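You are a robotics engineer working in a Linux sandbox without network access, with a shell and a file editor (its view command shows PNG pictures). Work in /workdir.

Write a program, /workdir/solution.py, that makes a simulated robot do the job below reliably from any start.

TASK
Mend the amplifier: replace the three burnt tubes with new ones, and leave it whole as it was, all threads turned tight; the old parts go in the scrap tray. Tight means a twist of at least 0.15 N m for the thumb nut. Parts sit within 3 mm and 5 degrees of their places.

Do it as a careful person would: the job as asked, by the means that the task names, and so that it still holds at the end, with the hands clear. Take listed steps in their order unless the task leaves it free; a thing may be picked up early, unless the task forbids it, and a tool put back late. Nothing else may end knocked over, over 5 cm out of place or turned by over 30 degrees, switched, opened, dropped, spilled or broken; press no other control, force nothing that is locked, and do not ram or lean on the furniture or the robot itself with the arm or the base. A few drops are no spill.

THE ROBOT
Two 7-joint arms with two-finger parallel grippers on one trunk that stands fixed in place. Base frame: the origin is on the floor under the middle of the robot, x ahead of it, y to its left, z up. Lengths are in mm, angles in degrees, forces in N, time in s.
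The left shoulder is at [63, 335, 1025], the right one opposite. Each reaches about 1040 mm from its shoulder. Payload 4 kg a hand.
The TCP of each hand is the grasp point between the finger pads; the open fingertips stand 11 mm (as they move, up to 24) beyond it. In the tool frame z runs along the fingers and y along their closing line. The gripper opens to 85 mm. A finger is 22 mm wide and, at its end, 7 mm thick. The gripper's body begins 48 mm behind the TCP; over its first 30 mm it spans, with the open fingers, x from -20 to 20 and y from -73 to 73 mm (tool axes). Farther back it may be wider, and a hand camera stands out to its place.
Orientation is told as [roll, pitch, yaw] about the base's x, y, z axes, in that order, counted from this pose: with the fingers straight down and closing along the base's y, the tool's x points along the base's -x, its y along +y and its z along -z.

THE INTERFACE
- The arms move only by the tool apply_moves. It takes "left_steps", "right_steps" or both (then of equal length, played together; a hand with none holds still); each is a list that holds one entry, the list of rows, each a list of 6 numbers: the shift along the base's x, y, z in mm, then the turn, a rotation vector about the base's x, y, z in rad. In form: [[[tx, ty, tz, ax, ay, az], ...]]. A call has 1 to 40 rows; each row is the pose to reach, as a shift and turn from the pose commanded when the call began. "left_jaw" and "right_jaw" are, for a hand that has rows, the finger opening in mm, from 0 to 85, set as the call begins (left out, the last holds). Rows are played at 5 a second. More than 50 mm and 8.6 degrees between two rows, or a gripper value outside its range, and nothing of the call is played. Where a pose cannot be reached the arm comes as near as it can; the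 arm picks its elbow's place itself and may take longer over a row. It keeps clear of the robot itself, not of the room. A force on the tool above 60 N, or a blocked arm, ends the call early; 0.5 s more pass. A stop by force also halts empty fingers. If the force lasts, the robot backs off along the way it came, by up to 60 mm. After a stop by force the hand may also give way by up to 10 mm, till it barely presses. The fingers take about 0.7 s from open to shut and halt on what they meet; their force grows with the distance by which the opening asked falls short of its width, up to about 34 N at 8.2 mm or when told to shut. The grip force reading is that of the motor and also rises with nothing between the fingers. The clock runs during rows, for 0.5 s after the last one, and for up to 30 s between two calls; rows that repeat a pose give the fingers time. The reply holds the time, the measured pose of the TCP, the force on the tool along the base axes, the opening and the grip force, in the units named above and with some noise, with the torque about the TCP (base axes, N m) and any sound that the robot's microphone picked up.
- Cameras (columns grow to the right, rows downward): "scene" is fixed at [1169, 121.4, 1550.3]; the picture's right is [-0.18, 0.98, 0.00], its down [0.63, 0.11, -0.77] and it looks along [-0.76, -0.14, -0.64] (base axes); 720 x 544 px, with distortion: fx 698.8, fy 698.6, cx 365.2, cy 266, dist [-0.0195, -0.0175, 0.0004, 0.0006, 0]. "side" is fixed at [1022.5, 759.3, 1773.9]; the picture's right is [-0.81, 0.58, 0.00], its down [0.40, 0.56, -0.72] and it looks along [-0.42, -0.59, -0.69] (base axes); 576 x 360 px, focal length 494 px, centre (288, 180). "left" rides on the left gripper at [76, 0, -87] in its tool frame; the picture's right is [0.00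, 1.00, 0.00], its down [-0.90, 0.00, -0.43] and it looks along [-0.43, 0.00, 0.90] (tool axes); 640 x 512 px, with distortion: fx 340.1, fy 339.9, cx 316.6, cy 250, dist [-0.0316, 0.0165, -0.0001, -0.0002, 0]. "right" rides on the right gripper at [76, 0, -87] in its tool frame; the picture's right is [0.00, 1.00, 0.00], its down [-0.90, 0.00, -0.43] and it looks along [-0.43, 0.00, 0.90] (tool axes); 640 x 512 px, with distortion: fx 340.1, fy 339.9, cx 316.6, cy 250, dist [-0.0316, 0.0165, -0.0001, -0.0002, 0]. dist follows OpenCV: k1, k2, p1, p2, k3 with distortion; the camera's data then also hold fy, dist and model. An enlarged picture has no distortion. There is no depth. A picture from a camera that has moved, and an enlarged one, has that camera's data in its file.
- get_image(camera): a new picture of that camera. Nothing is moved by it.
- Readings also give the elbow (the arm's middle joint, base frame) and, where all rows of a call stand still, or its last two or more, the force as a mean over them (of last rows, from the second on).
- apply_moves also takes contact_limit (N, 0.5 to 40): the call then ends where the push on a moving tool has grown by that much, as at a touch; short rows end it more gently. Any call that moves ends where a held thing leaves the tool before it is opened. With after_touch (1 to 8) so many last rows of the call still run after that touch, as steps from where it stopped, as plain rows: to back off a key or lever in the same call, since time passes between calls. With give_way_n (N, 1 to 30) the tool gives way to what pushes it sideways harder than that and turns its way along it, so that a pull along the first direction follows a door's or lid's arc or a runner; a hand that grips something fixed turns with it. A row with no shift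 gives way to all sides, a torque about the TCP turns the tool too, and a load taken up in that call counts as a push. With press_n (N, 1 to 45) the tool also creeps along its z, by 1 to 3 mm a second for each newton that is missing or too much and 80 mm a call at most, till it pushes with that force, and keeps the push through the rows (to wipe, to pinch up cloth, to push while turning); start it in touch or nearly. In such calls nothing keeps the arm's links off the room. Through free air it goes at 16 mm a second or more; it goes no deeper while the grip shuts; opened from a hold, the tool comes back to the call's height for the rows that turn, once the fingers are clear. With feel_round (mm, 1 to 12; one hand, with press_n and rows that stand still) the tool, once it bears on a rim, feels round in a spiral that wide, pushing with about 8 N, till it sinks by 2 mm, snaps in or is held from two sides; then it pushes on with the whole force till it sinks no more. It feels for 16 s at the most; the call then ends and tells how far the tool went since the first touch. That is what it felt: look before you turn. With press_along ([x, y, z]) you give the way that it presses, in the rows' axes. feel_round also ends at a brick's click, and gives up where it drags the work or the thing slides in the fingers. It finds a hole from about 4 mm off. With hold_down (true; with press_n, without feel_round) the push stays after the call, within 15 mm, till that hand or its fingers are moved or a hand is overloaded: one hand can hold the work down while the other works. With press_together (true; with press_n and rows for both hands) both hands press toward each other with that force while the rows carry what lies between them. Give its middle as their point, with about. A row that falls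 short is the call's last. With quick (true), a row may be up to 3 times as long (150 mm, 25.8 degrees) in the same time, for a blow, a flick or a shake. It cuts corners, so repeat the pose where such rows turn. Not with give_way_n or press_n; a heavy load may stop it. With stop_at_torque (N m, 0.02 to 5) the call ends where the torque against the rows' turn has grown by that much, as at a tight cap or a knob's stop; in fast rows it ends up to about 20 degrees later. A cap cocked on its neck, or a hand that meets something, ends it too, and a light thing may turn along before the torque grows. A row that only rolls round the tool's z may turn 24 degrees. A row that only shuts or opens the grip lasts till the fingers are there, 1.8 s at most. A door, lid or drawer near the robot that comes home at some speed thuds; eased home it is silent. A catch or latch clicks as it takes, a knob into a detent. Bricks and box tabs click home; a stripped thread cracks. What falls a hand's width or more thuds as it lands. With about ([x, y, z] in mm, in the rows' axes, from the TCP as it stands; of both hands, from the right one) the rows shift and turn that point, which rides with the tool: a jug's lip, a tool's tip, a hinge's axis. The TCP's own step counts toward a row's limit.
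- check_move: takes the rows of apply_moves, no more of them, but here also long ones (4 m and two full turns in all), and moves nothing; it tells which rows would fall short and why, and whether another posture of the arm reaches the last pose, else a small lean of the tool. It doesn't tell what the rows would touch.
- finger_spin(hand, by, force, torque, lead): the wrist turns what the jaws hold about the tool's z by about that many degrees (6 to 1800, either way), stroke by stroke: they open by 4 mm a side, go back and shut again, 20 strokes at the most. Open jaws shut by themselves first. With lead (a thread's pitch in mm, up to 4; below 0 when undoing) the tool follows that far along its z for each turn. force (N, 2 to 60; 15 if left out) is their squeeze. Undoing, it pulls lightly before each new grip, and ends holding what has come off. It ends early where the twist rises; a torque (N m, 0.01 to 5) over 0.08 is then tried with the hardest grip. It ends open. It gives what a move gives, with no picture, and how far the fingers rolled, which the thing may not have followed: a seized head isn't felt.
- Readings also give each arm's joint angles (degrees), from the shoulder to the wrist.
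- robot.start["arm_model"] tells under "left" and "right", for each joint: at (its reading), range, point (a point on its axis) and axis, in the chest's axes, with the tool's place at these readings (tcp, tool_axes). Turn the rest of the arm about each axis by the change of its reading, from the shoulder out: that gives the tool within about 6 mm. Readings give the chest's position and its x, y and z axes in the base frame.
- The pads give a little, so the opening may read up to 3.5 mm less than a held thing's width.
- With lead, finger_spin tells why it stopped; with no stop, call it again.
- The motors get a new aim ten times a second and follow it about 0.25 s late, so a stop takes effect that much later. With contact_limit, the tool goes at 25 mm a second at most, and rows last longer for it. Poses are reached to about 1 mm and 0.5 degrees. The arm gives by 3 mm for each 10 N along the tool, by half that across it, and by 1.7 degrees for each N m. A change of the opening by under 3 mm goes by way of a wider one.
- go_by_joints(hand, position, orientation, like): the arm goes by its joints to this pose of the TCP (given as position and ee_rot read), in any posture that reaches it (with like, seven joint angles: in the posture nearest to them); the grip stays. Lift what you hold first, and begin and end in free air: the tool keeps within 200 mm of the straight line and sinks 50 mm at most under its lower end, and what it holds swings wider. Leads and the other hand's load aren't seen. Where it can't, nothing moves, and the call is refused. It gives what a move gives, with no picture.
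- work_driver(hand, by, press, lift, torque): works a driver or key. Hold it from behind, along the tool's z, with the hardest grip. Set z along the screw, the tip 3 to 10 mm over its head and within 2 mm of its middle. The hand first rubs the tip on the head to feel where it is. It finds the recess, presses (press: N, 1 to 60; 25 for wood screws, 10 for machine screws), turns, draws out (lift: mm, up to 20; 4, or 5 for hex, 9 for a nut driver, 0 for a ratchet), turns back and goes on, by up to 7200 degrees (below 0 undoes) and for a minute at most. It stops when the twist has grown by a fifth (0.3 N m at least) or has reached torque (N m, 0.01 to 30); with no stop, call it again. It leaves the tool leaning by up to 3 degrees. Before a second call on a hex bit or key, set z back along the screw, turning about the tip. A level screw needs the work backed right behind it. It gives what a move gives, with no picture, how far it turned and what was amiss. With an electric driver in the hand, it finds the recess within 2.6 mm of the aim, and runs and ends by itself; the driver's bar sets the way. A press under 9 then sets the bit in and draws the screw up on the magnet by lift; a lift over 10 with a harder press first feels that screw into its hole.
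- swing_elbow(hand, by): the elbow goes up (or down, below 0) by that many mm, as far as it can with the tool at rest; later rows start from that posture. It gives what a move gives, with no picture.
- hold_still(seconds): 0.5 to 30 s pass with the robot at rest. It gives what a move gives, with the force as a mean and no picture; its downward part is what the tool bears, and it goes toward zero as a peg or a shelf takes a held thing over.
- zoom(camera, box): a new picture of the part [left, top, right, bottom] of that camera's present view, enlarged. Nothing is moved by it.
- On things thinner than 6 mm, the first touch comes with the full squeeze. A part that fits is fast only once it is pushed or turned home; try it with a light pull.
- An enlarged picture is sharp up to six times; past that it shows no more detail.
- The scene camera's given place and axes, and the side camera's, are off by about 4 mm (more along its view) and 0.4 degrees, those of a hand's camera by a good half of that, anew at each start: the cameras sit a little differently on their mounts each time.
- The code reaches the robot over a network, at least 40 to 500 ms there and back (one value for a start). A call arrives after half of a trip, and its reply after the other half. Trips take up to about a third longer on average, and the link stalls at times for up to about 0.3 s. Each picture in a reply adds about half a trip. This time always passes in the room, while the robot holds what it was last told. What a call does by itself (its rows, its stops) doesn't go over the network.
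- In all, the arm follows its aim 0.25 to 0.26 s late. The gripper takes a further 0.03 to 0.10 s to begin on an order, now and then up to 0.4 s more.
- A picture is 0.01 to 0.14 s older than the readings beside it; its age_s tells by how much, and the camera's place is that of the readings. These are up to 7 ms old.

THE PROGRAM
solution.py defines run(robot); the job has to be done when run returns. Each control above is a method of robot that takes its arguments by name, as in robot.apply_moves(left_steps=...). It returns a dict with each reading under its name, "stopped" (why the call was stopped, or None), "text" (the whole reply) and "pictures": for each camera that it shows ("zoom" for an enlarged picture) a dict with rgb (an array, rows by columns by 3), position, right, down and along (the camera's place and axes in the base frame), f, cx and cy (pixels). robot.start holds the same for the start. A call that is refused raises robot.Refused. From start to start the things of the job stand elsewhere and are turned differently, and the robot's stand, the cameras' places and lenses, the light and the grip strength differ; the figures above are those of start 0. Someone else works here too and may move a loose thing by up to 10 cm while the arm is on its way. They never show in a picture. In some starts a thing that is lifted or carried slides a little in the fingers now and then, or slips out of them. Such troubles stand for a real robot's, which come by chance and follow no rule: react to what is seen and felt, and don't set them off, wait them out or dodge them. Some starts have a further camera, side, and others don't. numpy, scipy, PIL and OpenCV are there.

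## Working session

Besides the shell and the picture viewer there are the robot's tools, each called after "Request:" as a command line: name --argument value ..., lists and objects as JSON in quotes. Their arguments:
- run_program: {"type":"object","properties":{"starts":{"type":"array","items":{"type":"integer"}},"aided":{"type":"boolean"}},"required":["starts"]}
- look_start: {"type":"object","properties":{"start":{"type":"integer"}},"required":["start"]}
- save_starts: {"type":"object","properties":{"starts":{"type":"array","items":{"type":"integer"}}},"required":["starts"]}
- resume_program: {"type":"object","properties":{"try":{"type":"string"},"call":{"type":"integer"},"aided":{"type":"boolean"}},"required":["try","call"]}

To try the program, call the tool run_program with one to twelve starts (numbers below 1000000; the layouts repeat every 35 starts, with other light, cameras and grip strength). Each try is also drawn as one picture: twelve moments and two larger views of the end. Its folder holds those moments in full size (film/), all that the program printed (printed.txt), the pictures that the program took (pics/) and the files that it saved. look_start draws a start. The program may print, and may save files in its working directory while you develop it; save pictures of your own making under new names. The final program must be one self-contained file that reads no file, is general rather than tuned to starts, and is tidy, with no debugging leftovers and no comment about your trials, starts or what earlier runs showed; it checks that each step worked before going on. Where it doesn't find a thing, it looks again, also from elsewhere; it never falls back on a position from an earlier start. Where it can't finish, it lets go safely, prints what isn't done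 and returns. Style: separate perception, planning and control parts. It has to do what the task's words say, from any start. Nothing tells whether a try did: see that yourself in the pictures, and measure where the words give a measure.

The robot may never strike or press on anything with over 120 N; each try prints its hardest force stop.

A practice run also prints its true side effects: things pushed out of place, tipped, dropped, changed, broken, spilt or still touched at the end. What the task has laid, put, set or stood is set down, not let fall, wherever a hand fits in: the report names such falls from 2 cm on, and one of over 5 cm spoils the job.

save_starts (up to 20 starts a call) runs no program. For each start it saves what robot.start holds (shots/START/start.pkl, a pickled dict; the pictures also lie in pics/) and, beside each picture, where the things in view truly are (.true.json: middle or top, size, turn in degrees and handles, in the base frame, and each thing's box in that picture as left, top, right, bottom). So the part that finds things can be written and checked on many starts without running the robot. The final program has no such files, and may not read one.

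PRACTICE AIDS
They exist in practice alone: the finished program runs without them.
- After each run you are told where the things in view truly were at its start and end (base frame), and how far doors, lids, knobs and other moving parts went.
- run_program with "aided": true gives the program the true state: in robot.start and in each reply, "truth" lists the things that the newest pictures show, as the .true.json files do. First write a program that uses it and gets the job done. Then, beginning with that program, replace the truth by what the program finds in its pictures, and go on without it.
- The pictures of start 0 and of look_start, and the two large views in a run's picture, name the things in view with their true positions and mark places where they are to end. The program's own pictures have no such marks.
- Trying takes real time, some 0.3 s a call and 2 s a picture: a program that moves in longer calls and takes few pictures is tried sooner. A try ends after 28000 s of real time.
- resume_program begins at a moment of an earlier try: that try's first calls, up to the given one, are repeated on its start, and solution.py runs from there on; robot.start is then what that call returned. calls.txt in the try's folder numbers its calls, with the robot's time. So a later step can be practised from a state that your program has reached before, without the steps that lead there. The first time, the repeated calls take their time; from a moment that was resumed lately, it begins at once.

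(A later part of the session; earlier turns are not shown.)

```bash
cd /workdir; cat src/00_head.py src/10_shapes.py src/20_view.py
```

```text
"""Mend a tube amplifier with a two-armed robot.

The thumb nut and the tube guard come off, the three burnt tubes go to the scrap tray, the new
tubes go into their sockets, and guard and nut go back on. Lengths are in mm, angles in degrees.

The file has five parts: geometry, the shapes of the parts, perception, planning and control.
"""
import contextlib
import functools
import itertools

import cv2
import numpy as np
from scipy import ndimage
from scipy.spatial.transform import Rotation

# ======================================================================================
# Geometry
# ======================================================================================

UP = np.array([0.0, 0.0, 1.0])
TOOL_DOWN = np.diag([-1.0, 1.0, -1.0])


def unit(v):
    v = np.asarray(v, float)
    return v / np.maximum(np.linalg.norm(v, axis=-1, keepdims=True), 1e-12)


def spin(axis, degrees):
    return Rotation.from_rotvec(unit(axis) * np.radians(degrees)).as_matrix()


def yawed(degrees):
    return spin(UP, degrees)


def heading(degrees):
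    return np.array([np.cos(np.radians(degrees)), np.sin(np.radians(degrees)), 0.0])


def bearing(v):
    return float(np.degrees(np.arctan2(v[1], v[0])))


def wrapped(degrees):
    return (degrees + 180.0) % 360.0 - 180.0


def angle_between(a, b):
    return float(np.degrees(np.arccos(np.clip(unit(a) @ unit(b), -1.0, 1.0))))


def rotvec(rotation):
    return Rotation.from_matrix(rotation).as_rotvec()


def from_rotvec(v):
    return Rotation.from_rotvec(v).as_matrix()


def turn_onto(a, b):
    """The smallest rotation that takes direction a to direction b."""
    return spin(np.cross(a, b) + 1e-12, angle_between(a, b))


def tool_axes(yaw, lean=0.0):
    """Tool axes at this yaw. A positive lean points the fingers ahead and lowers the camera."""
    return yawed(yaw) @ spin([0, 1, 0], -lean) @ TOOL_DOWN


class Pose:
    """A place and a rotation; a @ b chains two poses."""

    def __init__(self, p, R=None):
        self.p = np.array(p, float)
        self.R = np.eye(3) if R is None else np.array(R, float)

    def __matmul__(self, other):
        return Pose(self.p + self.R @ other.p, self.R @ other.R)

    def inverse(self):
        return Pose(-self.R.T @ self.p, self.R.T)

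    def point(self, local):
        return np.asarray(local, float) @ self.R.T + self.p

    def local(self, point):
        return (np.asarray(point, float) - self.p) @ self.R

    def shifted(self, shift):
        return Pose(self.p + shift, self.R)

    def raised(self, height):
        return self.shifted(UP * height)

    def at_height(self, z):
        return self.raised(z - self.p[2])

    def toward(self, other, share):
        return Pose(self.p + (other.p - self.p) * share,
                    from_rotvec(rotvec(other.R @ self.R.T) * share) @ self.R)

    def gap(self, other):
        """Distance and angle to another pose."""
        return (float(np.linalg.norm(other.p - self.p)),
                float(np.degrees(np.linalg.norm(rotvec(other.R @ self.R.T)))))

    @property
    def axis(self):
        return self.R[:, 2]

    @property
    def yaw(self):
        return bearing(self.R[:, 0])



# ======================================================================================
# Shapes of the parts
# ======================================================================================
# An edge is a row of seven numbers: a point, the edge's direction there, and a weight.

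def line(a, b, weight=1.0, spacing=2.0):
    a, b = np.array(a, float), np.array(b, float)
    count = max(2, int(np.linalg.norm(b - a) / spacing))
    points = a + (b - a) * ((np.arange(count) + 0.5) / count)[:, None]
    return np.column_stack([points, np.tile(np.r_[unit(b - a), weight], (count, 1))])


def ring(radius, z, centre=(0.0, 0.0), weight=1.0, spacing=1.5):
    t = np.linspace(0, 2 * np.pi, max(12, int(2 * np.pi * radius / spacing)), endpoint=False)
    return np.column_stack([centre[0] + radius * np.cos(t), centre[1] + radius * np.sin(t), z + 0 * t,
                            -np.sin(t), np.cos(t), 0 * t, weight + 0 * t])


def frame(x0, x1, y0, y1, z, corner=0.0, weight=1.0, spacing=2.0):
    """The four sides of a level rectangle, without its corners."""
    return np.vstack([line([x, y0 + corner, z], [x, y1 - corner, z], weight, spacing) for x in (x0, x1)]
                     + [line([x0 + corner, y, z], [x1 - corner, y, z], weight, spacing) for y in (y0, y1)])


NO_EDGES = np.zeros((0, 7))


def within(points, low, high):
    x, y, z = points[..., 0], points[..., 1], points[..., 2]
    return (x > low[0]) & (x < high[0]) & (y > low[1]) & (y < high[1]) & (z > low[2]) & (z < high[2])


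def crossing(points, rays, low, high):
    """How far along each ray it enters and leaves a box. The first millimetre of a ray does not count."""
    rays = np.where(np.abs(rays) < 1e-9, 1e-9, rays)
    a, b = (low - points) / rays, (high - points) / rays
    return np.maximum(np.minimum(a, b).max(axis=1), 1.0), np.maximum(a, b).min(axis=1)


class Box:
    """A box; one with a weight shows its rounded upper and upright edges against what lies behind it."""

    def __init__(self, x, y, z, weight=0.0, rounding=0.0):
        self.low, self.high = np.sort(np.array([x, y, z], float)).T
        self.weight, self.rounding, self.opaque = weight, rounding, True

    def shifted(self, shift):
        return Box(*zip(self.low + shift, self.high + shift), self.weight, self.rounding)

    def blocks(self, points, rays):
        inset = 0.3 + 0.3 * self.rounding
        enter, leave = crossing(points, rays, self.low + inset, self.high - inset)
        return leave > enter

    def distance(self, points):
        over = np.maximum(self.low - points, points - self.high)
        return np.linalg.norm(np.maximum(over, 0), axis=-1) + np.minimum(over.max(axis=-1), 0)

    def silhouette(self, eye):
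        if not self.weight:
            return NO_EDGES
        middle, half = (self.low + self.high) / 2, (self.high - self.low) / 2 - self.rounding
        found = []
        for way in np.array([way for way in itertools.product((-1, 0, 1), (-1, 0, 1), (0, 1)) if np.abs(way).sum() == 2]):
            edge = line(*(middle + half * np.where(way == 0, end, way) for end in (-1, 1)), self.weight, 3.0)
            normals = unit(np.cross(edge[:, 3:6], eye - edge[:, :3]))
            normals *= np.sign(normals @ way)[:, None]
            edge[:, :3] += self.rounding * normals
            found.append(edge[(normals * way >= 0).all(axis=1)])
        return np.vstack(found)

    def corners(self):
        return np.array(np.meshgrid(*zip(self.low, self.high))).reshape(3, -1).T

    def skin(self, spacing):
        """Points all over the surface."""
        ticks = [np.linspace(a, b, int(np.ceil((b - a) / spacing)) + 1) for a, b in zip(self.low, self.high)]
        points = np.array(np.meshgrid(*ticks)).reshape(3, -1).T
        return points[self.distance(points) > -1e-6]


class Turned:
    """A convex body of revolution about an upright axis; its profile lists (z, radius) from below."""

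    def __init__(self, profile, centre=(0.0, 0.0), weight=0.0, opaque=True):
        self.heights, self.radii = np.array(profile, float).T
        self.centre, self.weight, self.opaque = np.array(centre, float), weight, opaque
        self.low, self.high = (np.r_[self.centre + side * self.radii.max(), self.heights[end]] for side, end in ((-1, 0), (1, -1)))

    def shifted(self, shift):
        return Turned(np.column_stack([self.heights + shift[2], self.radii]), self.centre + shift[:2], self.weight, self.opaque)

    def blocks(self, points, rays):
        enter, leave = crossing(points, rays, self.low + 0.35, self.high - 0.35)
        hit = leave > enter
        if hit.any():
            along = np.linspace(enter[hit], leave[hit], 7)[..., None]
            hit[hit] = (self.distance(points[hit] + along * rays[hit]) < -0.3).any(axis=0)
        return hit

    def distance(self, points):
        z = points[..., 2]
        side = np.hypot(points[..., 0] - self.centre[0], points[..., 1] - self.centre[1])
        side = side - np.interp(z, self.heights, self.radii)
        end = np.maximum(self.heights[0] - z, z - self.heights[-1])
        return np.hypot(np.maximum(side, 0), np.maximum(end, 0)) + np.minimum(np.maximum(side, end), 0)

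    def silhouette(self, eye):
        """Where the sight lines from the eye graze the side."""
        if not self.weight:
            return NO_EDGES
        z = np.arange(self.heights[0] + 0.5, self.heights[-1] - 0.25, 1.0)
        r = np.interp(z, self.heights, self.radii)
        slope = (np.interp(z + 0.25, self.heights, self.radii) - np.interp(z - 0.25, self.heights, self.radii)) / 0.5
        offset = eye[:2] - self.centre
        cosine = (r + slope * (eye[2] - z)) / max(np.hypot(*offset), 1e-6)
        z, r, slope, cosine = (np.tile(v[np.abs(cosine) < 1], 2) for v in (z, r, slope, cosine))
        turn = np.arctan2(offset[1], offset[0]) + np.arccos(cosine) * np.repeat([1, -1], len(z) // 2)
        points = np.column_stack([self.centre[0] + r * np.cos(turn), self.centre[1] + r * np.sin(turn), z])
        normals = np.column_stack([np.cos(turn), np.sin(turn), -slope])
        sight = unit(points - eye)
        weights = self.weight * np.sqrt(1 - sight[:, 2] ** 2) / 1.5
        return np.column_stack([points, unit(np.cross(normals, sight)), weights])

    def skin(self, spacing):
        levels = np.linspace(self.heights[0], self.heights[-1], int(np.ceil(np.ptp(self.heights) / spacing)) + 1)
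        rings = [(np.interp(z, self.heights, self.radii), z) for z in levels]
        rings += [(r, z) for z, full in zip(self.heights[[0, -1]], self.radii[[0, -1]])
                  for r in np.arange(full - spacing, 0, -spacing)]
        return np.vstack([ring(r, z, self.centre, spacing=spacing)[:, :3] for r, z in rings])


class Shape:
    """A thing in its own axes: solids, and the edges that are drawn on it."""

    def __init__(self, name, solids, edges, round_about_z=False):
        self.name, self.solids, self.edges, self.round = name, solids, np.vstack(edges), round_about_z
        self.kind, self.plans, self.skins = None, {}, {}
        self.low, self.high = np.min([s.low for s in solids], axis=0), np.max([s.high for s in solids], axis=0)
        self.middle = (self.low + self.high) / 2
        self.extent = np.linalg.norm(self.skin(12.0) - self.middle, axis=1).max()

    def distance(self, points, limit, opaque_only=False):
        """Distance of points from the surface, as far as the limit."""
        distances = np.full(points.shape[:-1], float(limit))
        near = within(points, self.low - limit, self.high + limit)
        if near.any():
            points, found = points[near], distances[near]
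            low, high = points.min(axis=0) - limit, points.max(axis=0) + limit
            for solid in self.solids:
                if (solid.opaque or not opaque_only) and (solid.low < high).all() and (solid.high > low).all():
                    close = within(points, solid.low - limit, solid.high + limit)
                    if close.any():
                        found[close] = np.minimum(found[close], solid.distance(points[close]))
            distances[near] = found
        return distances

    def skin(self, spacing):
        if spacing not in self.skins:
            self.skins[spacing] = np.vstack([solid.skin(spacing) for solid in self.solids])
        return self.skins[spacing]

    def hides(self, points, eye):
        """Which of the points this shape hides from the eye."""
        rays = unit(eye - points)
        return np.any([solid.blocks(points, rays) for solid in self.solids if solid.opaque], axis=0)

    def outline(self, eye):
        edges = np.vstack([self.edges] + [solid.silhouette(eye) for solid in self.solids])
        return edges[~self.hides(edges[:, :3], eye)]

    def plan(self, rest):
        """The edges as seen from above, each weighted by the share of slanted views that show it."""
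        up = rest.R[2]
        key = tuple(np.round(up, 3))
        if key not in self.plans:
            edges = np.vstack([self.edges] + [solid.silhouette(self.middle + 900 * up) for solid in self.solids])
            eyes = [self.middle + (400 * UP + 180 * heading(yaw)) @ rest.R for yaw in range(0, 360, 60)]
            edges[:, 6] *= np.mean([~self.hides(edges[:, :3], eye) for eye in eyes], axis=0)
            self.plans[key] = edges[edges[:, 6] > 0]
        return self.plans[key]


@functools.lru_cache(maxsize=None)
def assembly(base, parts):
    """One shape made of a base and of parts on it, each given as its shape and its shift."""
    solids = [solid.shifted(np.array(shift)) for shape, shift in parts for solid in shape.solids]
    return Shape(base.name, base.solids + solids, [base.edges] + [shape.edges + np.r_[shift, np.zeros(4)] for shape, shift in parts])


FINGER_TIP = 24.0


def gripper(opening):
    """The hand and wrist in the tool's axes, as boxes."""
    half, tip = opening / 2, float(np.interp(opening, [35, 50, 85], [FINGER_TIP, 21, 11]))
    link = float(np.interp(opening, [50, 85], [66, 73]))
    boxes = [Box((-38, 38), (-38, 38), (-140, -82)), Box((-20, 20), (-40, 40), (-82, -49)),
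             Box((-54, -30), (-19, 19), (-118, -82)), Box((30, 97), (-14, 14), (-116, -81)),
             Box((-50, 82), (-50, 50), (-230, -135))]
    for side in (-1, 1):
        boxes += [Box((-11, 11), (side * half, side * (half + 7)), (tip - 38, tip)),
                  Box((-7.5, 7.5), (side * (half + 7), side * (half + 13)), (tip - 38, tip - 6)),
                  Box((-14, 14), (side * max(half - 4, 0), side * (half + 30)), (tip - 56, tip - 38)),
                  Box((-19.5, 19.5), (side * min(half, 18), side * link), (-82, tip - 56))]
    return boxes


CHASSIS_LEVEL, SEAT_LEVEL, TRANSFORMER_LEVEL, GUARD_LEVEL = 50.0, 52.5, 97.5, 144.0
PREAMP_SOCKETS, POWER_SOCKET, RECTIFIER_SOCKET = (-82.0, -40.0), 36.0, 82.0
POSTS = ((-115, 152), (0, 160), (115, 152))

GUARD = Shape("guard", [Box((-26, 26), (-128, 128), (-3, 0)), Box((-26, -24), (-128, 128), (-11, -3)),
                        Box((24, 26), (-128, 128), (-11, -3))],
              [frame(-26, 26, -128, 128, 0, 2, 0.5, 3.0)]
              + [ring(8.75, 0, (0, side * u)) for u in (36, 60, 84) for side in (-1, 1)])

NUT = Shape("thumb nut", [Turned([(0, 8.2), (4.3, 8.2)]), Turned([(4.3, 11.85), (13.1, 11.85)], weight=1.0), Turned([(13.1, 11.85), (14, 10.8)])],
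            [ring(r, z, weight=w, spacing=1.0) for r, z, w in ((3.3, 14, 1.0), (10.8, 14, 0.8), (11.85, 13.1, 0.8), (11.85, 4.3, 0.6))], True)

TRAY_FLOOR = 4.0
TRAY = Shape("scrap tray", [Box((-75, 75), (-85, 85), (0, TRAY_FLOOR))]
             + [Box((side * 71, side * 75), (-85, 85), (0, 30)) for side in (-1, 1)]
             + [Box((-75, 75), (side * 81, side * 85), (0, 30)) for side in (-1, 1)],
             [frame(-74.5, 74.5, -84.5, 84.5, 29.8, 12, spacing=3.0)])


def socket(centre, level, large):
    """The solid and the two rims of a tube socket that stands on this level."""
< truncated lines 348-377 >
...f the pins; pairs are (z, radius)."""

    def __init__(self, name, pins, base, mica, anode, cap):
        self.name, self.length, self.radius = name, cap[-1][0], cap[0][1]
        glass = [(base[-1][0] if base else pins[0], self.radius), cap[0]]
        common = [Turned([(0, pins[1]), pins], opaque=False), Turned(cap, weight=1.0)]
        common += [Turned(base, weight=1.0)] if base else []
        rims = [(base[0], 0.3), (base[1], 0.7)] if base else [(glass[0], 0.5)]
        rims += [(cap[0], 0.7)]
        inside = [Turned([(mica[0] - 0.7, mica[1]), mica]), Turned([(mica[0], anode), (cap[0][0], anode)], weight=0.6)]
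        self.new = self._shape("new", common + inside + [Turned(glass, weight=0.3, opaque=False)],
                               rims + [(mica, 1.0), ((mica[0] + 0.6, anode), 0.5), (cap[-2], 1.0)])
        self.burnt = self._shape("burnt", common + [Turned(glass, weight=1.0)], rims + [(cap[-2], 0.3)])

    def _shape(self, state, solids, rims):
        shape = Shape(f"{state} {self.name}", solids, [ring(r, z, weight=w, spacing=1.0) for (z, r), w in rims], True)
        shape.kind = self
        return shape


RECTIFIER = TubeKind("rectifier tube", (9.0, 9.0), [(10.5, 15.9), (26.8, 16.0)], (31.6, 12.25), 8.2,
                     [(62.0, 14.3), (70.0, 14.2), (74.7, 11.5), (78.3, 3.0)])
POWER = TubeKind("power tube", (9.0, 9.0), [(10.5, 14.9), (26.5, 15.0)], (31.5, 11.5), 7.7,
                 [(58.1, 13.5), (66.0, 13.3), (70.8, 10.8), (74.3, 3.0)])
PREAMP, SOUND_PREAMP = (TubeKind(name, (8.2, 6.0), [], (12.0, 8.8), 5.8, [(37.0, 10.4), (45.0, 10.3), (49.5, 8.2), (52.3, 2.0)])
                        for name in ("preamp tube", "second preamp tube"))
KINDS = (RECTIFIER, POWER, PREAMP)


# ======================================================================================
# Perception
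# ======================================================================================

CAMERA_ON_TOOL = Pose([76.0, 0.0, -87.0], np.array([[0, 1, 0], [-0.9024, 0, -0.431], [-0.431, 0, 0.9024]]).T)
FOCAL_LENGTH, PICTURE_SIZE = 340.0, np.array([640.0, 512.0])
BENCH_LEVEL = 800.0


def sample(image, uv):
    """The image's values at these pixel places; zero outside."""
    flat = np.asarray(uv, np.float32).reshape(-1, 2)
    rows = max(1, -(-len(flat) // 4096))
    padded = np.zeros((rows * 4096 if rows > 1 else max(len(flat), 1), 2), np.float32)
    padded[:len(flat)] = flat
    values = cv2.remap(image, padded.reshape(rows, -1, 2), None, cv2.INTER_LINEAR, borderMode=cv2.BORDER_CONSTANT)
    return values.reshape(-1, *image.shape[2:])[:len(flat)].reshape(np.shape(uv)[:-1] + image.shape[2:])


def tint(rgb):
    """Brightness, warmth (red over blue) and greenness of colours."""
    red, green, blue = np.moveaxis(np.asarray(rgb, np.float32), -1, 0)
    total = red + blue + 10
    return (red + green + blue) / 3, (red - blue) / total, (green - (red + blue) / 2) / total


class Mount:
    """What is learnt about a hand's camera: how it sits, and how the bench's wood looks to it."""

    def __init__(self):
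        self.error, self.bias, self.wood = Pose([0, 0, 0]), np.zeros(3), None

    def learn_wood(self, colours):
        bright, warm, green = tint(colours)
        bands = [(np.abs(bright - level) < 10) & (warm > 0.15) for level in range(30, 250, 15)]
        self.wood = np.array([[np.median(v[band]) for v in (bright, warm, green)] for band in bands if band.sum() > 30]).T

    def against_wood(self, colours):
        """Warmth as a share of the wood's, and greenness beyond the wood's, at the same brightness."""
        bright, warm, green = tint(colours)
        return warm / np.interp(bright, self.wood[0], self.wood[1]), green - np.interp(bright, self.wood[0], self.wood[2])

    def woodiness(self, colours):
        warm, green = self.against_wood(colours)
        return np.exp(-((warm - 1) / 0.35) ** 4 - (green / 0.035) ** 4).astype(np.float32)


class View:
    """A picture of a hand's camera."""

    def __init__(self, picture, mount, opening):
        self.rgb = np.asarray(picture["rgb"])
        self.given = Pose(picture["position"], np.array([picture[k] for k in ("right", "down", "along")], float).T)
        self.mount, self.opening = mount, opening
        self.f = np.array([picture["f"], picture.get("fy", picture["f"])], float)
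        self.centre = np.array([picture["cx"], picture["cy"]], float) - 0.5
        self.bend = np.array(picture.get("dist", np.zeros(5)), float)
        self.cache = {}

    @property
    def camera(self):
        return self.given.shifted(self.mount.bias) @ self.mount.error

    @property
    def tool(self):
        return self.given.shifted(self.mount.bias) @ CAMERA_ON_TOOL.inverse()

    def project(self, points):
        local = self.camera.local(points)
        depth = np.maximum(local[..., 2], 1e-3)
        xy = np.clip(local[..., :2] / depth[..., None], -3, 3)
        square = np.minimum((xy ** 2).sum(axis=-1, keepdims=True), 2.0)
        return self.centre + self.f * xy * (1 + self.bend[0] * square + self.bend[1] * square ** 2), depth

    def clear(self):
        """One where the picture shows the room, zero on the hand itself and at the picture's edge."""
        if "clear" not in self.cache:
            mask = np.ones(self.rgb.shape[:2], np.float32)
            for box in gripper(self.opening):
                corners = np.maximum(Box(*zip(box.low - 1.0, box.high + 1.0)).corners(), [-99, -99, -80])
                if box.high[2] > -70:
                    uv = self.project(self.tool.point(corners))[0]
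                    cv2.fillConvexPoly(mask, cv2.convexHull(np.round(uv).astype(np.int32)), 0.0)
            mask[[0, -1]] = mask[:, [0, -1]] = 0
            self.cache["clear"] = cv2.erode(mask, np.ones((5, 5)))
        return self.cache["clear"]

    def sees(self, points):
        return sample(self.clear(), self.project(points)[0]) > 0.99

    def colours(self, points):
        return sample(self.rgb, self.project(points)[0]).astype(float)

    def edge_field(self, blur):
        """For each pixel the edge's strength (0 to 1) as a vector at twice the angle of its normal."""
        blur = 2.0 ** (round(2 * np.log2(max(blur, 0.7))) / 2)
        if blur not in self.cache:
            image = cv2.GaussianBlur(self.rgb.astype(np.float32), (0, 0), blur)
            contrast = blur / (cv2.GaussianBlur(image.mean(axis=2), (0, 0), blur) + 50.0)
            gx, gy = (cv2.Scharr(image, cv2.CV_32F, *order, scale=1 / 32) for order in ((1, 0), (0, 1)))
            field = np.dstack([(gx * gx - gy * gy).mean(axis=2), (2 * gx * gy).mean(axis=2)])
            field *= contrast[..., None] ** 2 * self.clear()[..., None]
            self.cache[blur] = field / np.sqrt(np.linalg.norm(field, axis=2, keepdims=True) + 1e-12)
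        return self.cache[blur]

    def release(self):
        self.cache.clear()

    def meets(self, points, tangents, blur):
        """For each point, how clearly the picture has an edge of that direction within blur mm."""
        uv, depth = self.project(points)
        along = unit(self.project(points + 0.1 * tangents)[0] - uv)
        field = sample(self.edge_field(blur * self.f[0] / np.median(depth)), uv)
        size = np.linalg.norm(field, axis=-1) + 1e-9
        agree = (field[..., 0] * (along[..., 1] ** 2 - along[..., 0] ** 2) - 2 * field[..., 1] * along[..., 0] * along[..., 1]) / size
        return np.clip(agree, 0, 1) ** 3 * size / (size + 3 * FAINT_EDGE)

    def trace(self, edges, reach):
        """Look across each edge for the picture's edge. Gives the way looked, the distance and the trust."""
        points, tangents = edges[:, :3], edges[:, 3:6]
        uv, depth = self.project(points)
        across = unit(np.cross(tangents, points - self.camera.p))
        normal = unit(self.project(points + 0.1 * tangents)[0] - uv)[:, ::-1] * [-1, 1]
        scale = ((self.project(points + 0.1 * across)[0] - uv) * normal).sum(axis=1) / 0.1
        pixel = float(np.median(1 / np.abs(scale)))
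        width = max(reach / pixel, 1.5)
        step = width / 4
        offsets = np.arange(-8, 9) * step
        field = sample(self.edge_field(max(0.6 * step, 0.12 / pixel)), uv[:, None] + normal[:, None] * offsets[:, None])
        doubled = np.column_stack([normal[:, 0] ** 2 - normal[:, 1] ** 2, 2 * normal[:, 0] * normal[:, 1]])
        size = np.linalg.norm(field, axis=2) + 1e-9
        agree = np.clip((field * doubled[:, None]).sum(axis=2) / size, 0, 1)
        before, here, after = size[:, :-2], size[:, 1:-1], size[:, 2:]
        place = offsets[1:-1] + step * np.clip((after - before) / (2 * np.maximum(2 * here - before - after, 1e-9)), -1, 1)
        odds = ((here >= before) & (here > after)) * here ** 2 / (here ** 2 + FAINT_EDGE ** 2) * agree[:, 1:-1] ** 3
        odds = odds * np.exp(-2 * (place / width) ** 2)
        best = np.argmax(odds * np.sqrt(here), axis=1)[:, None]
        trust, distance = (np.take_along_axis(v, best, axis=1)[:, 0] for v in (odds, place / scale[:, None]))
        return across, distance, trust, 0.25 + 0.6 * pixel


FAINT_EDGE = 0.015


class Thing:
    """A shape at a pose; support is the share of its outline that the pictures showed."""

    def __init__(self, shape, pose, support=0.0):
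        self.shape, self.pose, self.support = shape, pose, support

    @property
    def middle(self):
        return self.pose.point(self.shape.middle)

    @property
    def tilt(self):
        return angle_between(self.pose.axis, UP)

    def skin(self, spacing=8.0):
        return self.pose.point(self.shape.skin(spacing))

    def distance(self, points, limit=15.0):
        return self.shape.distance(self.pose.local(points), limit)

    def overlaps(self, other):
        """Whether the two cannot both be where they are believed to be."""
        core = self.pose.point(self.shape.middle + 0.6 * (self.shape.skin(8.0) - self.shape.middle))
        return np.mean(other.distance(core) < 0) > 0.12

    def outline(self, view, others=()):
        """The edges that this view can see, in the thing's own axes."""
        edges = self.shape.outline(self.pose.local(view.camera.p))
        edges = edges[view.sees(self.pose.point(edges[:, :3]))]
        return edges[~hidden(self.pose.point(edges[:, :3]), view.camera.p, others)]


def hidden(points, eye, things):
    """Which of the points lie behind one of the things, seen from the eye."""
    behind = np.zeros(len(points), bool)
    rays = unit(eye - points)
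    for thing in things:
        offset = thing.middle - points
        nearest = np.maximum((offset * rays).sum(axis=1), 0)
        near = ~behind & (np.linalg.norm(offset - rays * nearest[:, None], axis=1) < thing.shape.extent)
        if near.any():
            behind[near] = thing.shape.hides(thing.pose.local(points[near]), thing.pose.local(eye))
    return behind


def placed(edges, pose):
    return np.column_stack([pose.point(edges[:, :3]), edges[:, 3:6] @ pose.R.T, edges[:, 6]])


def nudged(pose, twist, hinge):
    """The pose shifted and turned by a twist that is told in the hinge's axes."""
    return hinge @ Pose(twist[:3], from_rotvec(twist[3:])) @ hinge.inverse() @ pose


def lever(points, across, hinge):
    """How far each point moves along its direction for each part of a twist about the hinge."""
    return np.column_stack([across @ hinge.R, np.cross(points - hinge.p, across) @ hinge.R])


ON_LEVEL = (30, 30, 0, 0, 0, 30)
MOUNT_SPREAD = np.array([1.5, 1.5, 5.0, *np.radians([0.2, 0.2, 0.2])])


def fit(thing, views, spread=ON_LEVEL, reaches=(6, 4, 2.5, 1.5, 1, 1), hinge=None, others=(), mount=None):
    """Move a thing till its outline lies on the pictures' edges.

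    spread tells how far it may shift and turn along the hinge's axes. With a mount, the place of
    that camera is solved for too.
    """
    hinge = hinge or Pose(thing.middle)
    spread = np.r_[spread[:3], np.radians(spread[3:]), MOUNT_SPREAD * (mount is not None)]
    state = np.zeros(12)
    if mount:
        state[6:] = np.r_[mount.error.p, rotvec(mount.error.R)] / MOUNT_SPREAD
    found = Thing(thing.shape, thing.pose)
    for count, reach in enumerate(reaches):
        if count % 3 == 0:
            outlines = [(view, found.outline(view, others)) for view in views]
            outlines = [(view, edges) for view, edges in outlines if len(edges) >= 8]
        if not outlines:
            return found
        rows = []
        for view, edges in outlines:
            edges = placed(edges, found.pose)
            across, distance, trust, noise = view.trace(edges, reach)
            moved = Pose(hinge.point(state[:3] * spread[:3]), hinge.R)
            slopes = np.column_stack([lever(edges[:, :3], across, moved), -lever(edges[:, :3], across, view.camera)])
            rows.append(np.column_stack([slopes * spread, distance, trust, edges[:, 6], noise + 0 * trust]))
        rows = np.vstack(rows)
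        slopes, (distance, trust, weight, noise) = rows[:, :12], rows[:, 12:].T
        step, width = np.zeros(12), np.hypot(noise, reach / 2)
        for _ in range(4):
            firm = 0.1 * trust * weight / noise ** 2 / (1 + ((distance - slopes @ step) / width) ** 2)
            step = np.linalg.solve((slopes.T * firm) @ slopes + np.eye(12), slopes.T @ (firm * distance) - state)
            width = np.maximum(0.6 * width, noise)
        state += step
        found = Thing(thing.shape, nudged(thing.pose, (state * spread)[:6], hinge), trust @ weight / (weight.sum() + 30))
        if mount:
            mount.error = Pose((state * spread)[6:9], from_rotvec((state * spread)[9:]))
    return found


def sweep(thing, views, hinge, ticks, others=(), count=4, blur=0.7):
    """Try a lattice of shifts and turns about the hinge; gives the few that suit the pictures best."""
    twists = np.stack(np.meshgrid(*[np.atleast_1d(t) for t in ticks], indexing="ij"), axis=-1).astype(float)
    flat = twists.reshape(-1, 6)
    flat[:, 3:] = np.radians(flat[:, 3:])
    turns, scores = hinge.R @ from_rotvec(flat[:, 3:]), np.zeros(len(flat))
    for view in views:
        edges = placed(thing.outline(view, others), hinge.inverse() @ thing.pose)
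        edges = edges[::1 + len(edges) // 160]
        if len(edges):
            points = np.einsum("kij,nj->kni", turns, edges[:, :3]) + hinge.point(flat[:, None, :3])
            scores += view.meets(points, np.einsum("kij,nj->kni", turns, edges[:, 3:6]), blur) @ edges[:, 6]
    peaks = np.flatnonzero(ndimage.maximum_filter(scores.reshape(twists.shape[:-1]), 3).ravel() == scores)
    return [Thing(thing.shape, nudged(thing.pose, flat[k], hinge)) for k in peaks[np.argsort(-scores[peaks])[:count]]]


def best_of(things):
    return max(things, key=lambda thing: thing.support, default=None)


def unless_beaten(first, rivals):
    """The first fit stands unless another one is clearly better."""
    best = best_of([first, *rivals])
    return first if first.support > 0.88 * best.support else best
```

```bash
cd /workdir; sed -n 228,264p src/10_shapes.py; cat src/22_search.py src/24_find.py
```

```text
def socket(centre, level, large):
    """The solid and the two rims of a tube socket that stands on this level."""
    top, outer, inner = (level + 12.7, 17.0, 9.75) if large else (level + 8.8, 12.25, 7.0)
    return Turned([(level, outer), (top, outer)], centre), np.vstack([ring(outer, top, centre), ring(inner, top, centre)])


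def holder_shape():
    solids, rims = zip(*[socket((10, u), 13.6, u >= 0) for u in (-58, 0, 58)])
    return Shape("tube holder", [Box((-37.5, 37.5), (-85, 85), (0, 14)), *solids],
                 [*rims, frame(-35, -16.5, -83.5, 83.5, 14.2, spacing=3.0)])


def amplifier_shape():
    """The origin lies on the bench under the stud; x runs to the back and y along the row of tubes."""
    solids, edges = map(list, zip(*[socket((0, u), CHASSIS_LEVEL, u > 0) for u in (*PREAMP_SOCKETS, POWER_SOCKET, RECTIFIER_SOCKET)]))
    solids += [Box((-41, 100.5), (-123, 123), (0, CHASSIS_LEVEL), 0.7, 1.5), Box((-56, -40), (-104, -76), (10, 40))]
    edges += [line([-40.5, -120, CHASSIS_LEVEL + 0.3], [-40.5, 120, CHASSIS_LEVEL + 0.3], 0.7, 3.0)]
    for u, top in POSTS:
        solids += [Turned([(CHASSIS_LEVEL, 5), (140, 5)], (0, u), 0.3), Turned([(140, 3), (top - 1, 3), (top, 2)], (0, u), 1.0)]
    for side in (-1, 1):
        solids += [Box((-43, 102), (side * 123, side * 135), (0, 51.5)),
                   Box((49, 95), (side * 52, side * 118), (CHASSIS_LEVEL, TRANSFORMER_LEVEL), 1.0, 3.5)]
        edges += [line([-38, side * u, 51], [97, side * u, 51], 0.6, 3.0) for u in (123, 134.6)]
        edges += [line([55, side * 52.3, 53], [89, side * 52.3, 53], 0.7, 3.0)]
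    return Shape("amplifier", solids, edges)


HOLDER, AMPLIFIER = holder_shape(), amplifier_shape()


class TubeKind:
    """One type of tube, new and burnt. Heights count from the tips of the pins; pairs are (z, radius)."""

    def __init__(self, name, pins, base, mica, anode, cap):
        self.name, self.length, self.radius = name, cap[-1][0], cap[0][1]


class Floorplan:
    """The pictures laid onto level planes. An edge adds up over the views at its true height alone."""

    CELL, LEVEL_STEP, COARSE = 2.0, 4.0, 4

    def __init__(self, views, low, high, others=()):
        self.views, self.others, self.low = views, others, np.array(low[:2], float)
        self.size = (np.ceil((np.array(high[:2]) - self.low) / self.CELL / self.COARSE) * self.COARSE).astype(int)
        self.fields, self.shown, self.soft = {}, {}, {}

    def lattice(self, z, every):
        ticks = [self.low[i] + self.CELL * (np.arange(0, self.size[i], every) + (every - 1) / 2) for i in (0, 1)]
        x, y = np.meshgrid(*ticks, indexing="ij")
        return np.stack([x, y, z + 0 * x], axis=-1)

    def warp(self, view, z):
        """One view's picture on the plane at height z, and where it is valid."""
        uv = view.project(self.lattice(z, self.COARSE))[0]
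        uv = cv2.resize(uv.astype(np.float32), tuple(self.size[::-1]))
        if view not in self.soft:
            blur = max(0.5, 0.45 * self.CELL * view.f[0] / max(view.camera.p[2] - z, 100.0))
            self.soft[view] = cv2.GaussianBlur(view.rgb, (0, 0), blur)
        valid = cv2.remap(view.clear(), uv, None, cv2.INTER_LINEAR) > 0.99
        key = (view, round(z / 30))
        if key not in self.shown:
            points = self.lattice(z, self.COARSE)
            shown = (unit(view.camera.p - points)[..., 2] > 0.6) & view.sees(points)
            shown[shown] = ~hidden(points[shown], view.camera.p, self.others)
            self.shown[key] = np.kron(shown, np.ones((self.COARSE, self.COARSE), bool))
        return cv2.remap(self.soft[view], uv, None, cv2.INTER_LINEAR).astype(np.float32), valid & self.shown[key]

    def field(self, level):
        if level not in self.fields:
            total, count = np.zeros((*self.size, 2), np.float32), np.zeros(self.size, np.float32)
            for view in self.views:
                image, valid = self.warp(view, level * self.LEVEL_STEP)
                valid = cv2.erode(valid.astype(np.float32), np.ones((3, 3)))
                gy, gx = (cv2.Scharr(image, cv2.CV_32F, *order, scale=1 / 32) for order in ((1, 0), (0, 1)))
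                mean = np.full((1, 3), 1 / 3, np.float32)
                a, b = cv2.transform(gx * gx - gy * gy, mean), cv2.transform(2 * gx * gy, mean)
                gain = valid / (cv2.magnitude(a, b) + (0.04 * (cv2.transform(image, mean) + 50.0)) ** 2)
                total += np.dstack([a * gain, b * gain])
                count += valid
            self.fields[level] = total / (count[..., None] + 0.7)
        return self.fields[level]

    def wood(self, level):
        """For each cell of a level, how many views show bare wood there, and what share of them."""
        if ("wood", level) not in self.fields:
            total, count = np.zeros(self.size, np.float32), np.zeros(self.size, np.float32)
            for view in self.views:
                image, valid = self.warp(view, level * self.LEVEL_STEP)
                total += view.mount.woodiness(image) * valid
                count += valid
            self.fields["wood", level] = total, (total + 0.15) / (count + 0.3)
        return self.fields["wood", level]

    def standing_out(self, shape, rest):
        """How much more wood there is round the shape than inside it, over each cell."""
        ticks = np.arange(-(shape.extent + 12) // self.CELL, 1) * self.CELL
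        x, y = np.meshgrid(*[np.r_[ticks, -ticks[-2::-1]]] * 2, indexing="ij")
        z = rest.point(shape.middle)[2]
        points = rest.local(np.stack([x, y, z + 0 * x], axis=-1))
        core = shape.distance(points, 0.0, opaque_only=True) < -2.5
        halo = np.abs(shape.distance(points, 10.0) - 6) < 3
        return cv2.filter2D(self.wood(round(z / self.LEVEL_STEP))[1], -1, halo / halo.sum() - core / core.sum())

    def score(self, shape, rest):
        """How well the shape's edges are met when it rests like this over each cell."""
        edges = placed(shape.plan(rest), rest)
        edges = edges[np.abs(edges[:, 5]) < 0.7]
        along = unit(edges[:, 3:5])
        doubled = np.column_stack([along[:, 1] ** 2 - along[:, 0] ** 2, -2 * along[:, 0] * along[:, 1]]) * edges[:, 6:]
        levels = np.round(edges[:, 2] / self.LEVEL_STEP).astype(int)
        cells = np.round(edges[:, :2] / self.CELL).astype(int)
        total = np.zeros(self.size, np.float32)
        for level in np.unique(levels):
            here = levels == level
            radius = np.abs(cells[here]).max()
            kernel = np.zeros((2 * radius + 1, 2 * radius + 1, 2), np.float32)
            np.add.at(kernel, tuple((cells[here] + radius).T), doubled[here])
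            for k in (0, 1):
                total += cv2.filter2D(self.field(level)[..., k], -1, kernel[..., k], borderType=cv2.BORDER_CONSTANT)
        return total / edges[:, 6].sum()

    def search(self, shape, rests, count, apart=12.0, on_wood=0.0):
        """The best places for a shape, over all these ways to rest."""
        best, which = np.full(self.size, -1.0), np.zeros(self.size, int)
        for i, rest in enumerate(rests):
            score = self.score(shape, rest) + (on_wood and on_wood * self.standing_out(shape, rest))
            which[score > best] = i
            best = np.maximum(best, score)
        cells = np.argwhere(best == ndimage.maximum_filter(best, int(2 * apart / self.CELL) + 1))
        cells = cells[np.argsort(-best[tuple(cells.T)])[:count]]
        return [Thing(shape, rests[which[i, j]].shifted([*(self.low + self.CELL * np.array([i, j])), 0]), best[i, j])
                for i, j in cells]


def resting(shape, R, z):
    """The shape turned by R, with its middle over the origin and its lowest point at height z."""
    middle = R @ shape.middle
    return Pose([-middle[0], -middle[1], z - (shape.skin(4.0) @ R.T)[:, 2].min()], R)


def upright(shape, z, yaws=(0.0,)):
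    return [resting(shape, yawed(yaw), z) for yaw in yaws]


def lying(shape, z, tilt=90.0, step=15.0):
    first = resting(shape, spin([0, 1, 0], tilt), z)
    return [Pose([0, 0, 0], yawed(yaw)) @ first for yaw in np.arange(0, 360, step)]


def half_turned(thing):
    return Thing(thing.shape, nudged(thing.pose, np.r_[0, 0, 0, 0, 0, np.pi], Pose(thing.middle)))


def refine(thing, views, others=()):
    """Fit a thing that rests on something, in the few views that show it best."""
    views = [view for view in views if view.sees(thing.pose.point(thing.shape.skin(12.0))).mean() > 0.3]
    if thing.shape.round:
        views = [view for view in views if not hidden(thing.middle[None], view.camera.p, others)[0]]
    views = sorted(views, key=lambda view: np.linalg.norm(view.camera.p - thing.middle) / view.f[0])[:4]
    if 5 < thing.tilt < 175:
        return fit(thing, views, (6, 6, 3, 5, 5, 10), (4, 3, 2, 1.5, 1, 0.8), others=others)
    level = fit(thing, views, (6, 6, 0.5, 0, 0, 6), (4, 2.5, 1.5, 1, 0.8), others=others)
    if thing.shape is not GUARD:
        return level
    hinge = Pose(level.middle, level.pose.R)
    guesses = sweep(level, views, hinge, [(-4, 0, 4), 0, np.arange(-12, 13, 3), (-4, 0, 4), np.arange(-32, 33, 8), 0], others, 3, 1.5)
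    return unless_beaten(level, [fit(guess, views, (6, 6, 6, 6, 6, 4), (4, 3, 2, 1.5, 1, 0.8), others=others) for guess in guesses])


def find(shape, plan, views, levels, others, thorough=False):
    """Where a shape may be, best first: a coarse search on the plan, then a fit in the views."""
    if shape.kind:
        tilts = (92, 106, 76) if thorough else (92,)
        searches = [(sum((upright(shape, z) for z in levels), []), 0.0)]
        searches += [(sum((lying(shape, z, tilt) for z in levels[:None if thorough and tilt == 92 else 1]), []), 0.4) for tilt in tilts]
    elif shape.round:
        searches = [([resting(shape, spin([0, 1, 0], tilt), z) for z in levels for tilt in (0, 180)], 0.0)]
    else:
        yaws = np.arange(-90, 90, 3.0) if shape is GUARD or shape is TRAY else np.arange(-180, 180, 3.0)
        searches = [(sum((upright(shape, z, yaws) for z in levels), []), 0.0)]
    found = []
    for rests, on_wood in searches:
        guesses = plan.search(shape, rests, 30 if shape.round else 2, 12.0 if shape.round else 40.0, on_wood)
        guesses = [guess for guess in guesses if not any(guess.overlaps(other) for other in others)][:12]
        for guess in guesses:
            found.append(best_of(refine(way, views, others) for way in [guess] + [half_turned(guess)] * bool(on_wood)))
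            if found[-1].support > PLAIN_TO_SEE + 0.12 * thorough and identify(found[-1], views, others).shape is shape:
                return [found[-1]]
    found = sorted(found, key=lambda thing: -thing.support)
    return [thing for i, thing in enumerate(found[:6]) if thing.support > WORTH_A_LOOK
            and not any(thing.overlaps(better) for better in found[:i]) and identify(thing, views, others).shape is shape]


def identify(tube, views, others):
    """The power and the rectifier tube look alike: gives the one that fits better at this place."""
    if tube.shape.kind not in (POWER, RECTIFIER):
        return tube
    kind = POWER if tube.shape.kind is RECTIFIER else RECTIFIER
    rival = kind.new if tube.shape is tube.shape.kind.new else kind.burnt
    starts = [0.0] if tube.tilt < 5 else [0.0, tube.shape.kind.length - kind.length]
    return best_of([tube] + [refine(Thing(rival, tube.pose @ Pose([0, 0, z])), views, others) for z in starts])


def confirm(thing, view, others):
    """Fit a thing in one view, as one that has at most slid a little on its level."""
    turns = thing.tilt > 5 or not thing.shape.round
    ticks = np.arange(-7.5, 7.6, 1.5)
    guesses = sweep(thing, [view], Pose(thing.middle), [ticks, ticks, 0, 0, 0, (-3, -1.5, 0, 1.5, 3) if turns else 0], others, 2, 0.9)
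    return unless_beaten(fit(thing, [view], (0.8, 0.8, 0.3, 0, 0, turns * 30 / thing.shape.extent), (2, 1.5, 1, 0.7, 0.6), others=others),
                         [fit(guess, [view], (4, 4, 0.3, 0, 0, 3 * turns), (2, 1.5, 1, 0.7, 0.6), others=others) for guess in guesses])


def locate(guard, view):
    """Where the guard appears in one view, from a rough guess."""
    ticks = np.arange(-14, 14.1, 2)
    guesses = sweep(guard, [view], Pose(guard.middle), [ticks, ticks, (-8, -4, 0, 4, 8), 0, 0, (-2, 0, 2)], count=3, blur=1.3)
    return best_of(fit(guess, [view], (10, 10, 10, 0, 0, 5), (3, 2, 1.5, 1, 0.8)) for guess in guesses)


def calibrate(mount, guard, near, far, known):
    """Solve for a camera's place on its hand together with the guard's place on the bench, which may be known well."""
    mount.error, spread = Pose([0, 0, 0]), 1.0 if known else 10.0
    seen = [(view, found) for view, found in ((view, locate(guard, view)) for view in near) if found.support > PLAIN_TO_SEE]
    if len(seen) < (1 if known else 2):
        return Thing(GUARD, guard.pose)
    slopes = np.vstack([np.hstack([spread * np.eye(3), -view.given.R * MOUNT_SPREAD[:3]]) for view, _ in seen])
    shifts = np.linalg.solve(slopes.T @ slopes + np.eye(6), slopes.T @ np.hstack([found.pose.p - guard.pose.p for _, found in seen]))
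    mount.error = Pose(shifts[3:] * MOUNT_SPREAD[:3])
    guard = Thing(GUARD, Pose(guard.pose.p + spread * shifts[:3], seen[0][1].pose.R))
    return fit(guard, near + far, (spread, spread, spread, 0, 0, 3), (2.5, 2.5, 1.5, 1, 1, 0.7, 0.7), mount=mount)


def find_in_hand(load, view, others):
    """A held thing can only slide and turn between the pads."""
    hinge = Pose(view.tool.point([0, 0, 13]), view.tool.R)
    shifts = np.arange(-9, 9.1, 1.5)
    guesses = [load] + sweep(load, [view], hinge, [shifts, 0, shifts, 0, np.arange(-24, 24.1, 3), 0], others)
    twist, reaches = 0.4 * (not load.shape.round), (2, 1.3, 0.9, 0.6, 0.5)
    return unless_beaten(fit(load, [view], (0.6, 0.4, 0.4, 0.3, 0.5, twist), reaches, hinge, others),
                         [fit(guess, [view], (3, 0.4, 3, 0.6, 6, twist), reaches, hinge, others) for guess in guesses])


def cap_brightness(tube, views, others):
    """How bright the top of a tube is. A burnt tube's is white, a sound one's mirrors the dark room."""
    length = tube.shape.kind.length
    points = tube.pose.point(np.vstack([ring(r, length - 1.0, spacing=1.0)[:, :3] for r in (2, 4, 6)]))
    values = [view.colours(points[view.sees(points) & ~hidden(points, view.camera.p, others)]).mean(axis=-1) for view in views]
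    return float(np.median(np.concatenate(values))) if sum(map(len, values)) > 10 else np.nan


WORTH_A_LOOK, STILL_THERE, LIKELY, SURE_FROM_NEAR, PLAIN_TO_SEE = 0.14, 0.25, 0.28, 0.33, 0.38


class Relief:
    """How high the other things on the bench may be, and where the bench is bare."""

    CLUTTER, UNSEEN = 36.0, 400.0

    def __init__(self, plan, level):
        self.low, self.cell, self.level = plan.low, plan.CELL, level
        self.points = plan.lattice(level, 1)
        first = round(level / plan.LEVEL_STEP)
        self.heights = np.full(plan.size, self.CLUTTER)
        for step in (7, 4, 2, 0):
            self.heights[ndimage.binary_opening(plan.wood(first + step)[0] > 0.8, iterations=2)] = step * plan.LEVEL_STEP
        self.heights = ndimage.median_filter(self.heights, 3)
        self.free = ndimage.distance_transform_edt(self.heights == 0) * self.cell

    def erase(self, thing):
        """A known thing needs no place in the relief."""
        near = np.linalg.norm(self.points - thing.middle, axis=-1) < thing.shape.extent + 40
        under = np.min([thing.distance(self.points[near] + UP * z) for z in (2, 14, 28)], axis=0) < 7
        self.heights[near] = np.where(under, 0.0, self.heights[near])
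        self.free = ndimage.distance_transform_edt(self.heights == 0) * self.cell

    def cells(self, points):
        cells = np.round((points[:, :2] - self.low) / self.cell).astype(int)
        inside = np.clip(cells, 0, np.array(self.heights.shape) - 1)
        return tuple(inside.T), cells - inside

    def top(self, points):
        cells, beyond = self.cells(points)
        return self.level + np.where(beyond[:, 0] > 0, self.UNSEEN, np.where(beyond[:, 0] < 0, 0.0, self.heights[cells]))

    def bare_around(self, points):
        """How far the bench is bare round all these points."""
        cells, beyond = self.cells(points)
        return 0.0 if beyond.any() else float(self.free[cells].min())


class Scene:
    """What is known of the bench: the things of the job by their shapes, and the relief of the rest."""

    def __init__(self, level):
        self.things, self.relief, self.level = {}, None, level

    def __getitem__(self, shape):
        return self.things[shape]

    def __contains__(self, shape):
        return shape in self.things

    def put(self, thing):
        self.things[thing.shape] = thing
        return thing

    def drop(self, shape):
        self.things.pop(shape, None)

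    def without(self, *shapes):
        return [thing for shape, thing in self.things.items() if shape not in shapes]

    def riders(self, base):
        """The things that stand on or in the amplifier or the tray."""
        if base not in (AMPLIFIER, TRAY) or base not in self:
            return []
        return [thing for thing in self.without(AMPLIFIER, TRAY, HOLDER) if self.is_on(thing, base)]

    def is_on(self, thing, base):
        place = self[base].pose.local(thing.middle)
        return bool(np.all(place[:2] > base.low[:2] + 4) and np.all(place[:2] < base.high[:2] - 4)
                    and (base is TRAY or place[2] > CHASSIS_LEVEL))

    def looks_of(self, shape):
        """The shape by which a thing is known again, and the parts that go into it: those seated on the amplifier."""
        if shape is not AMPLIFIER:
            return shape, []
        poses = {rider.shape: self[shape].pose.inverse() @ rider.pose for rider in self.riders(shape)}
        parts = {part: tuple(np.round(pose.p, 1)) for part, pose in poses.items() if np.hypot(pose.p[0], 50 * pose.axis[0]) < 0.5}
        return assembly(shape, tuple(parts.items())), list(parts)

    def move(self, thing):
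        """Note a thing's new pose; what rides on it goes along."""
        for rider in self.riders(thing.shape):
            self.put(Thing(rider.shape, thing.pose @ self[thing.shape].pose.inverse() @ rider.pose, rider.support))
        return self.put(thing)

    def levels_near(self, point, radius):
        """The heights at which something may rest near this point; the bench comes first."""
        tops = {HOLDER: [14.0], TRAY: [TRAY_FLOOR], AMPLIFIER: [CHASSIS_LEVEL, TRANSFORMER_LEVEL], GUARD: [0.0]}
        return [self.level] + [self[shape].pose.p[2] + z for shape in tops if shape in self for z in tops[shape]
                               if np.linalg.norm((self[shape].middle - point)[:2]) < radius + shape.extent]
```

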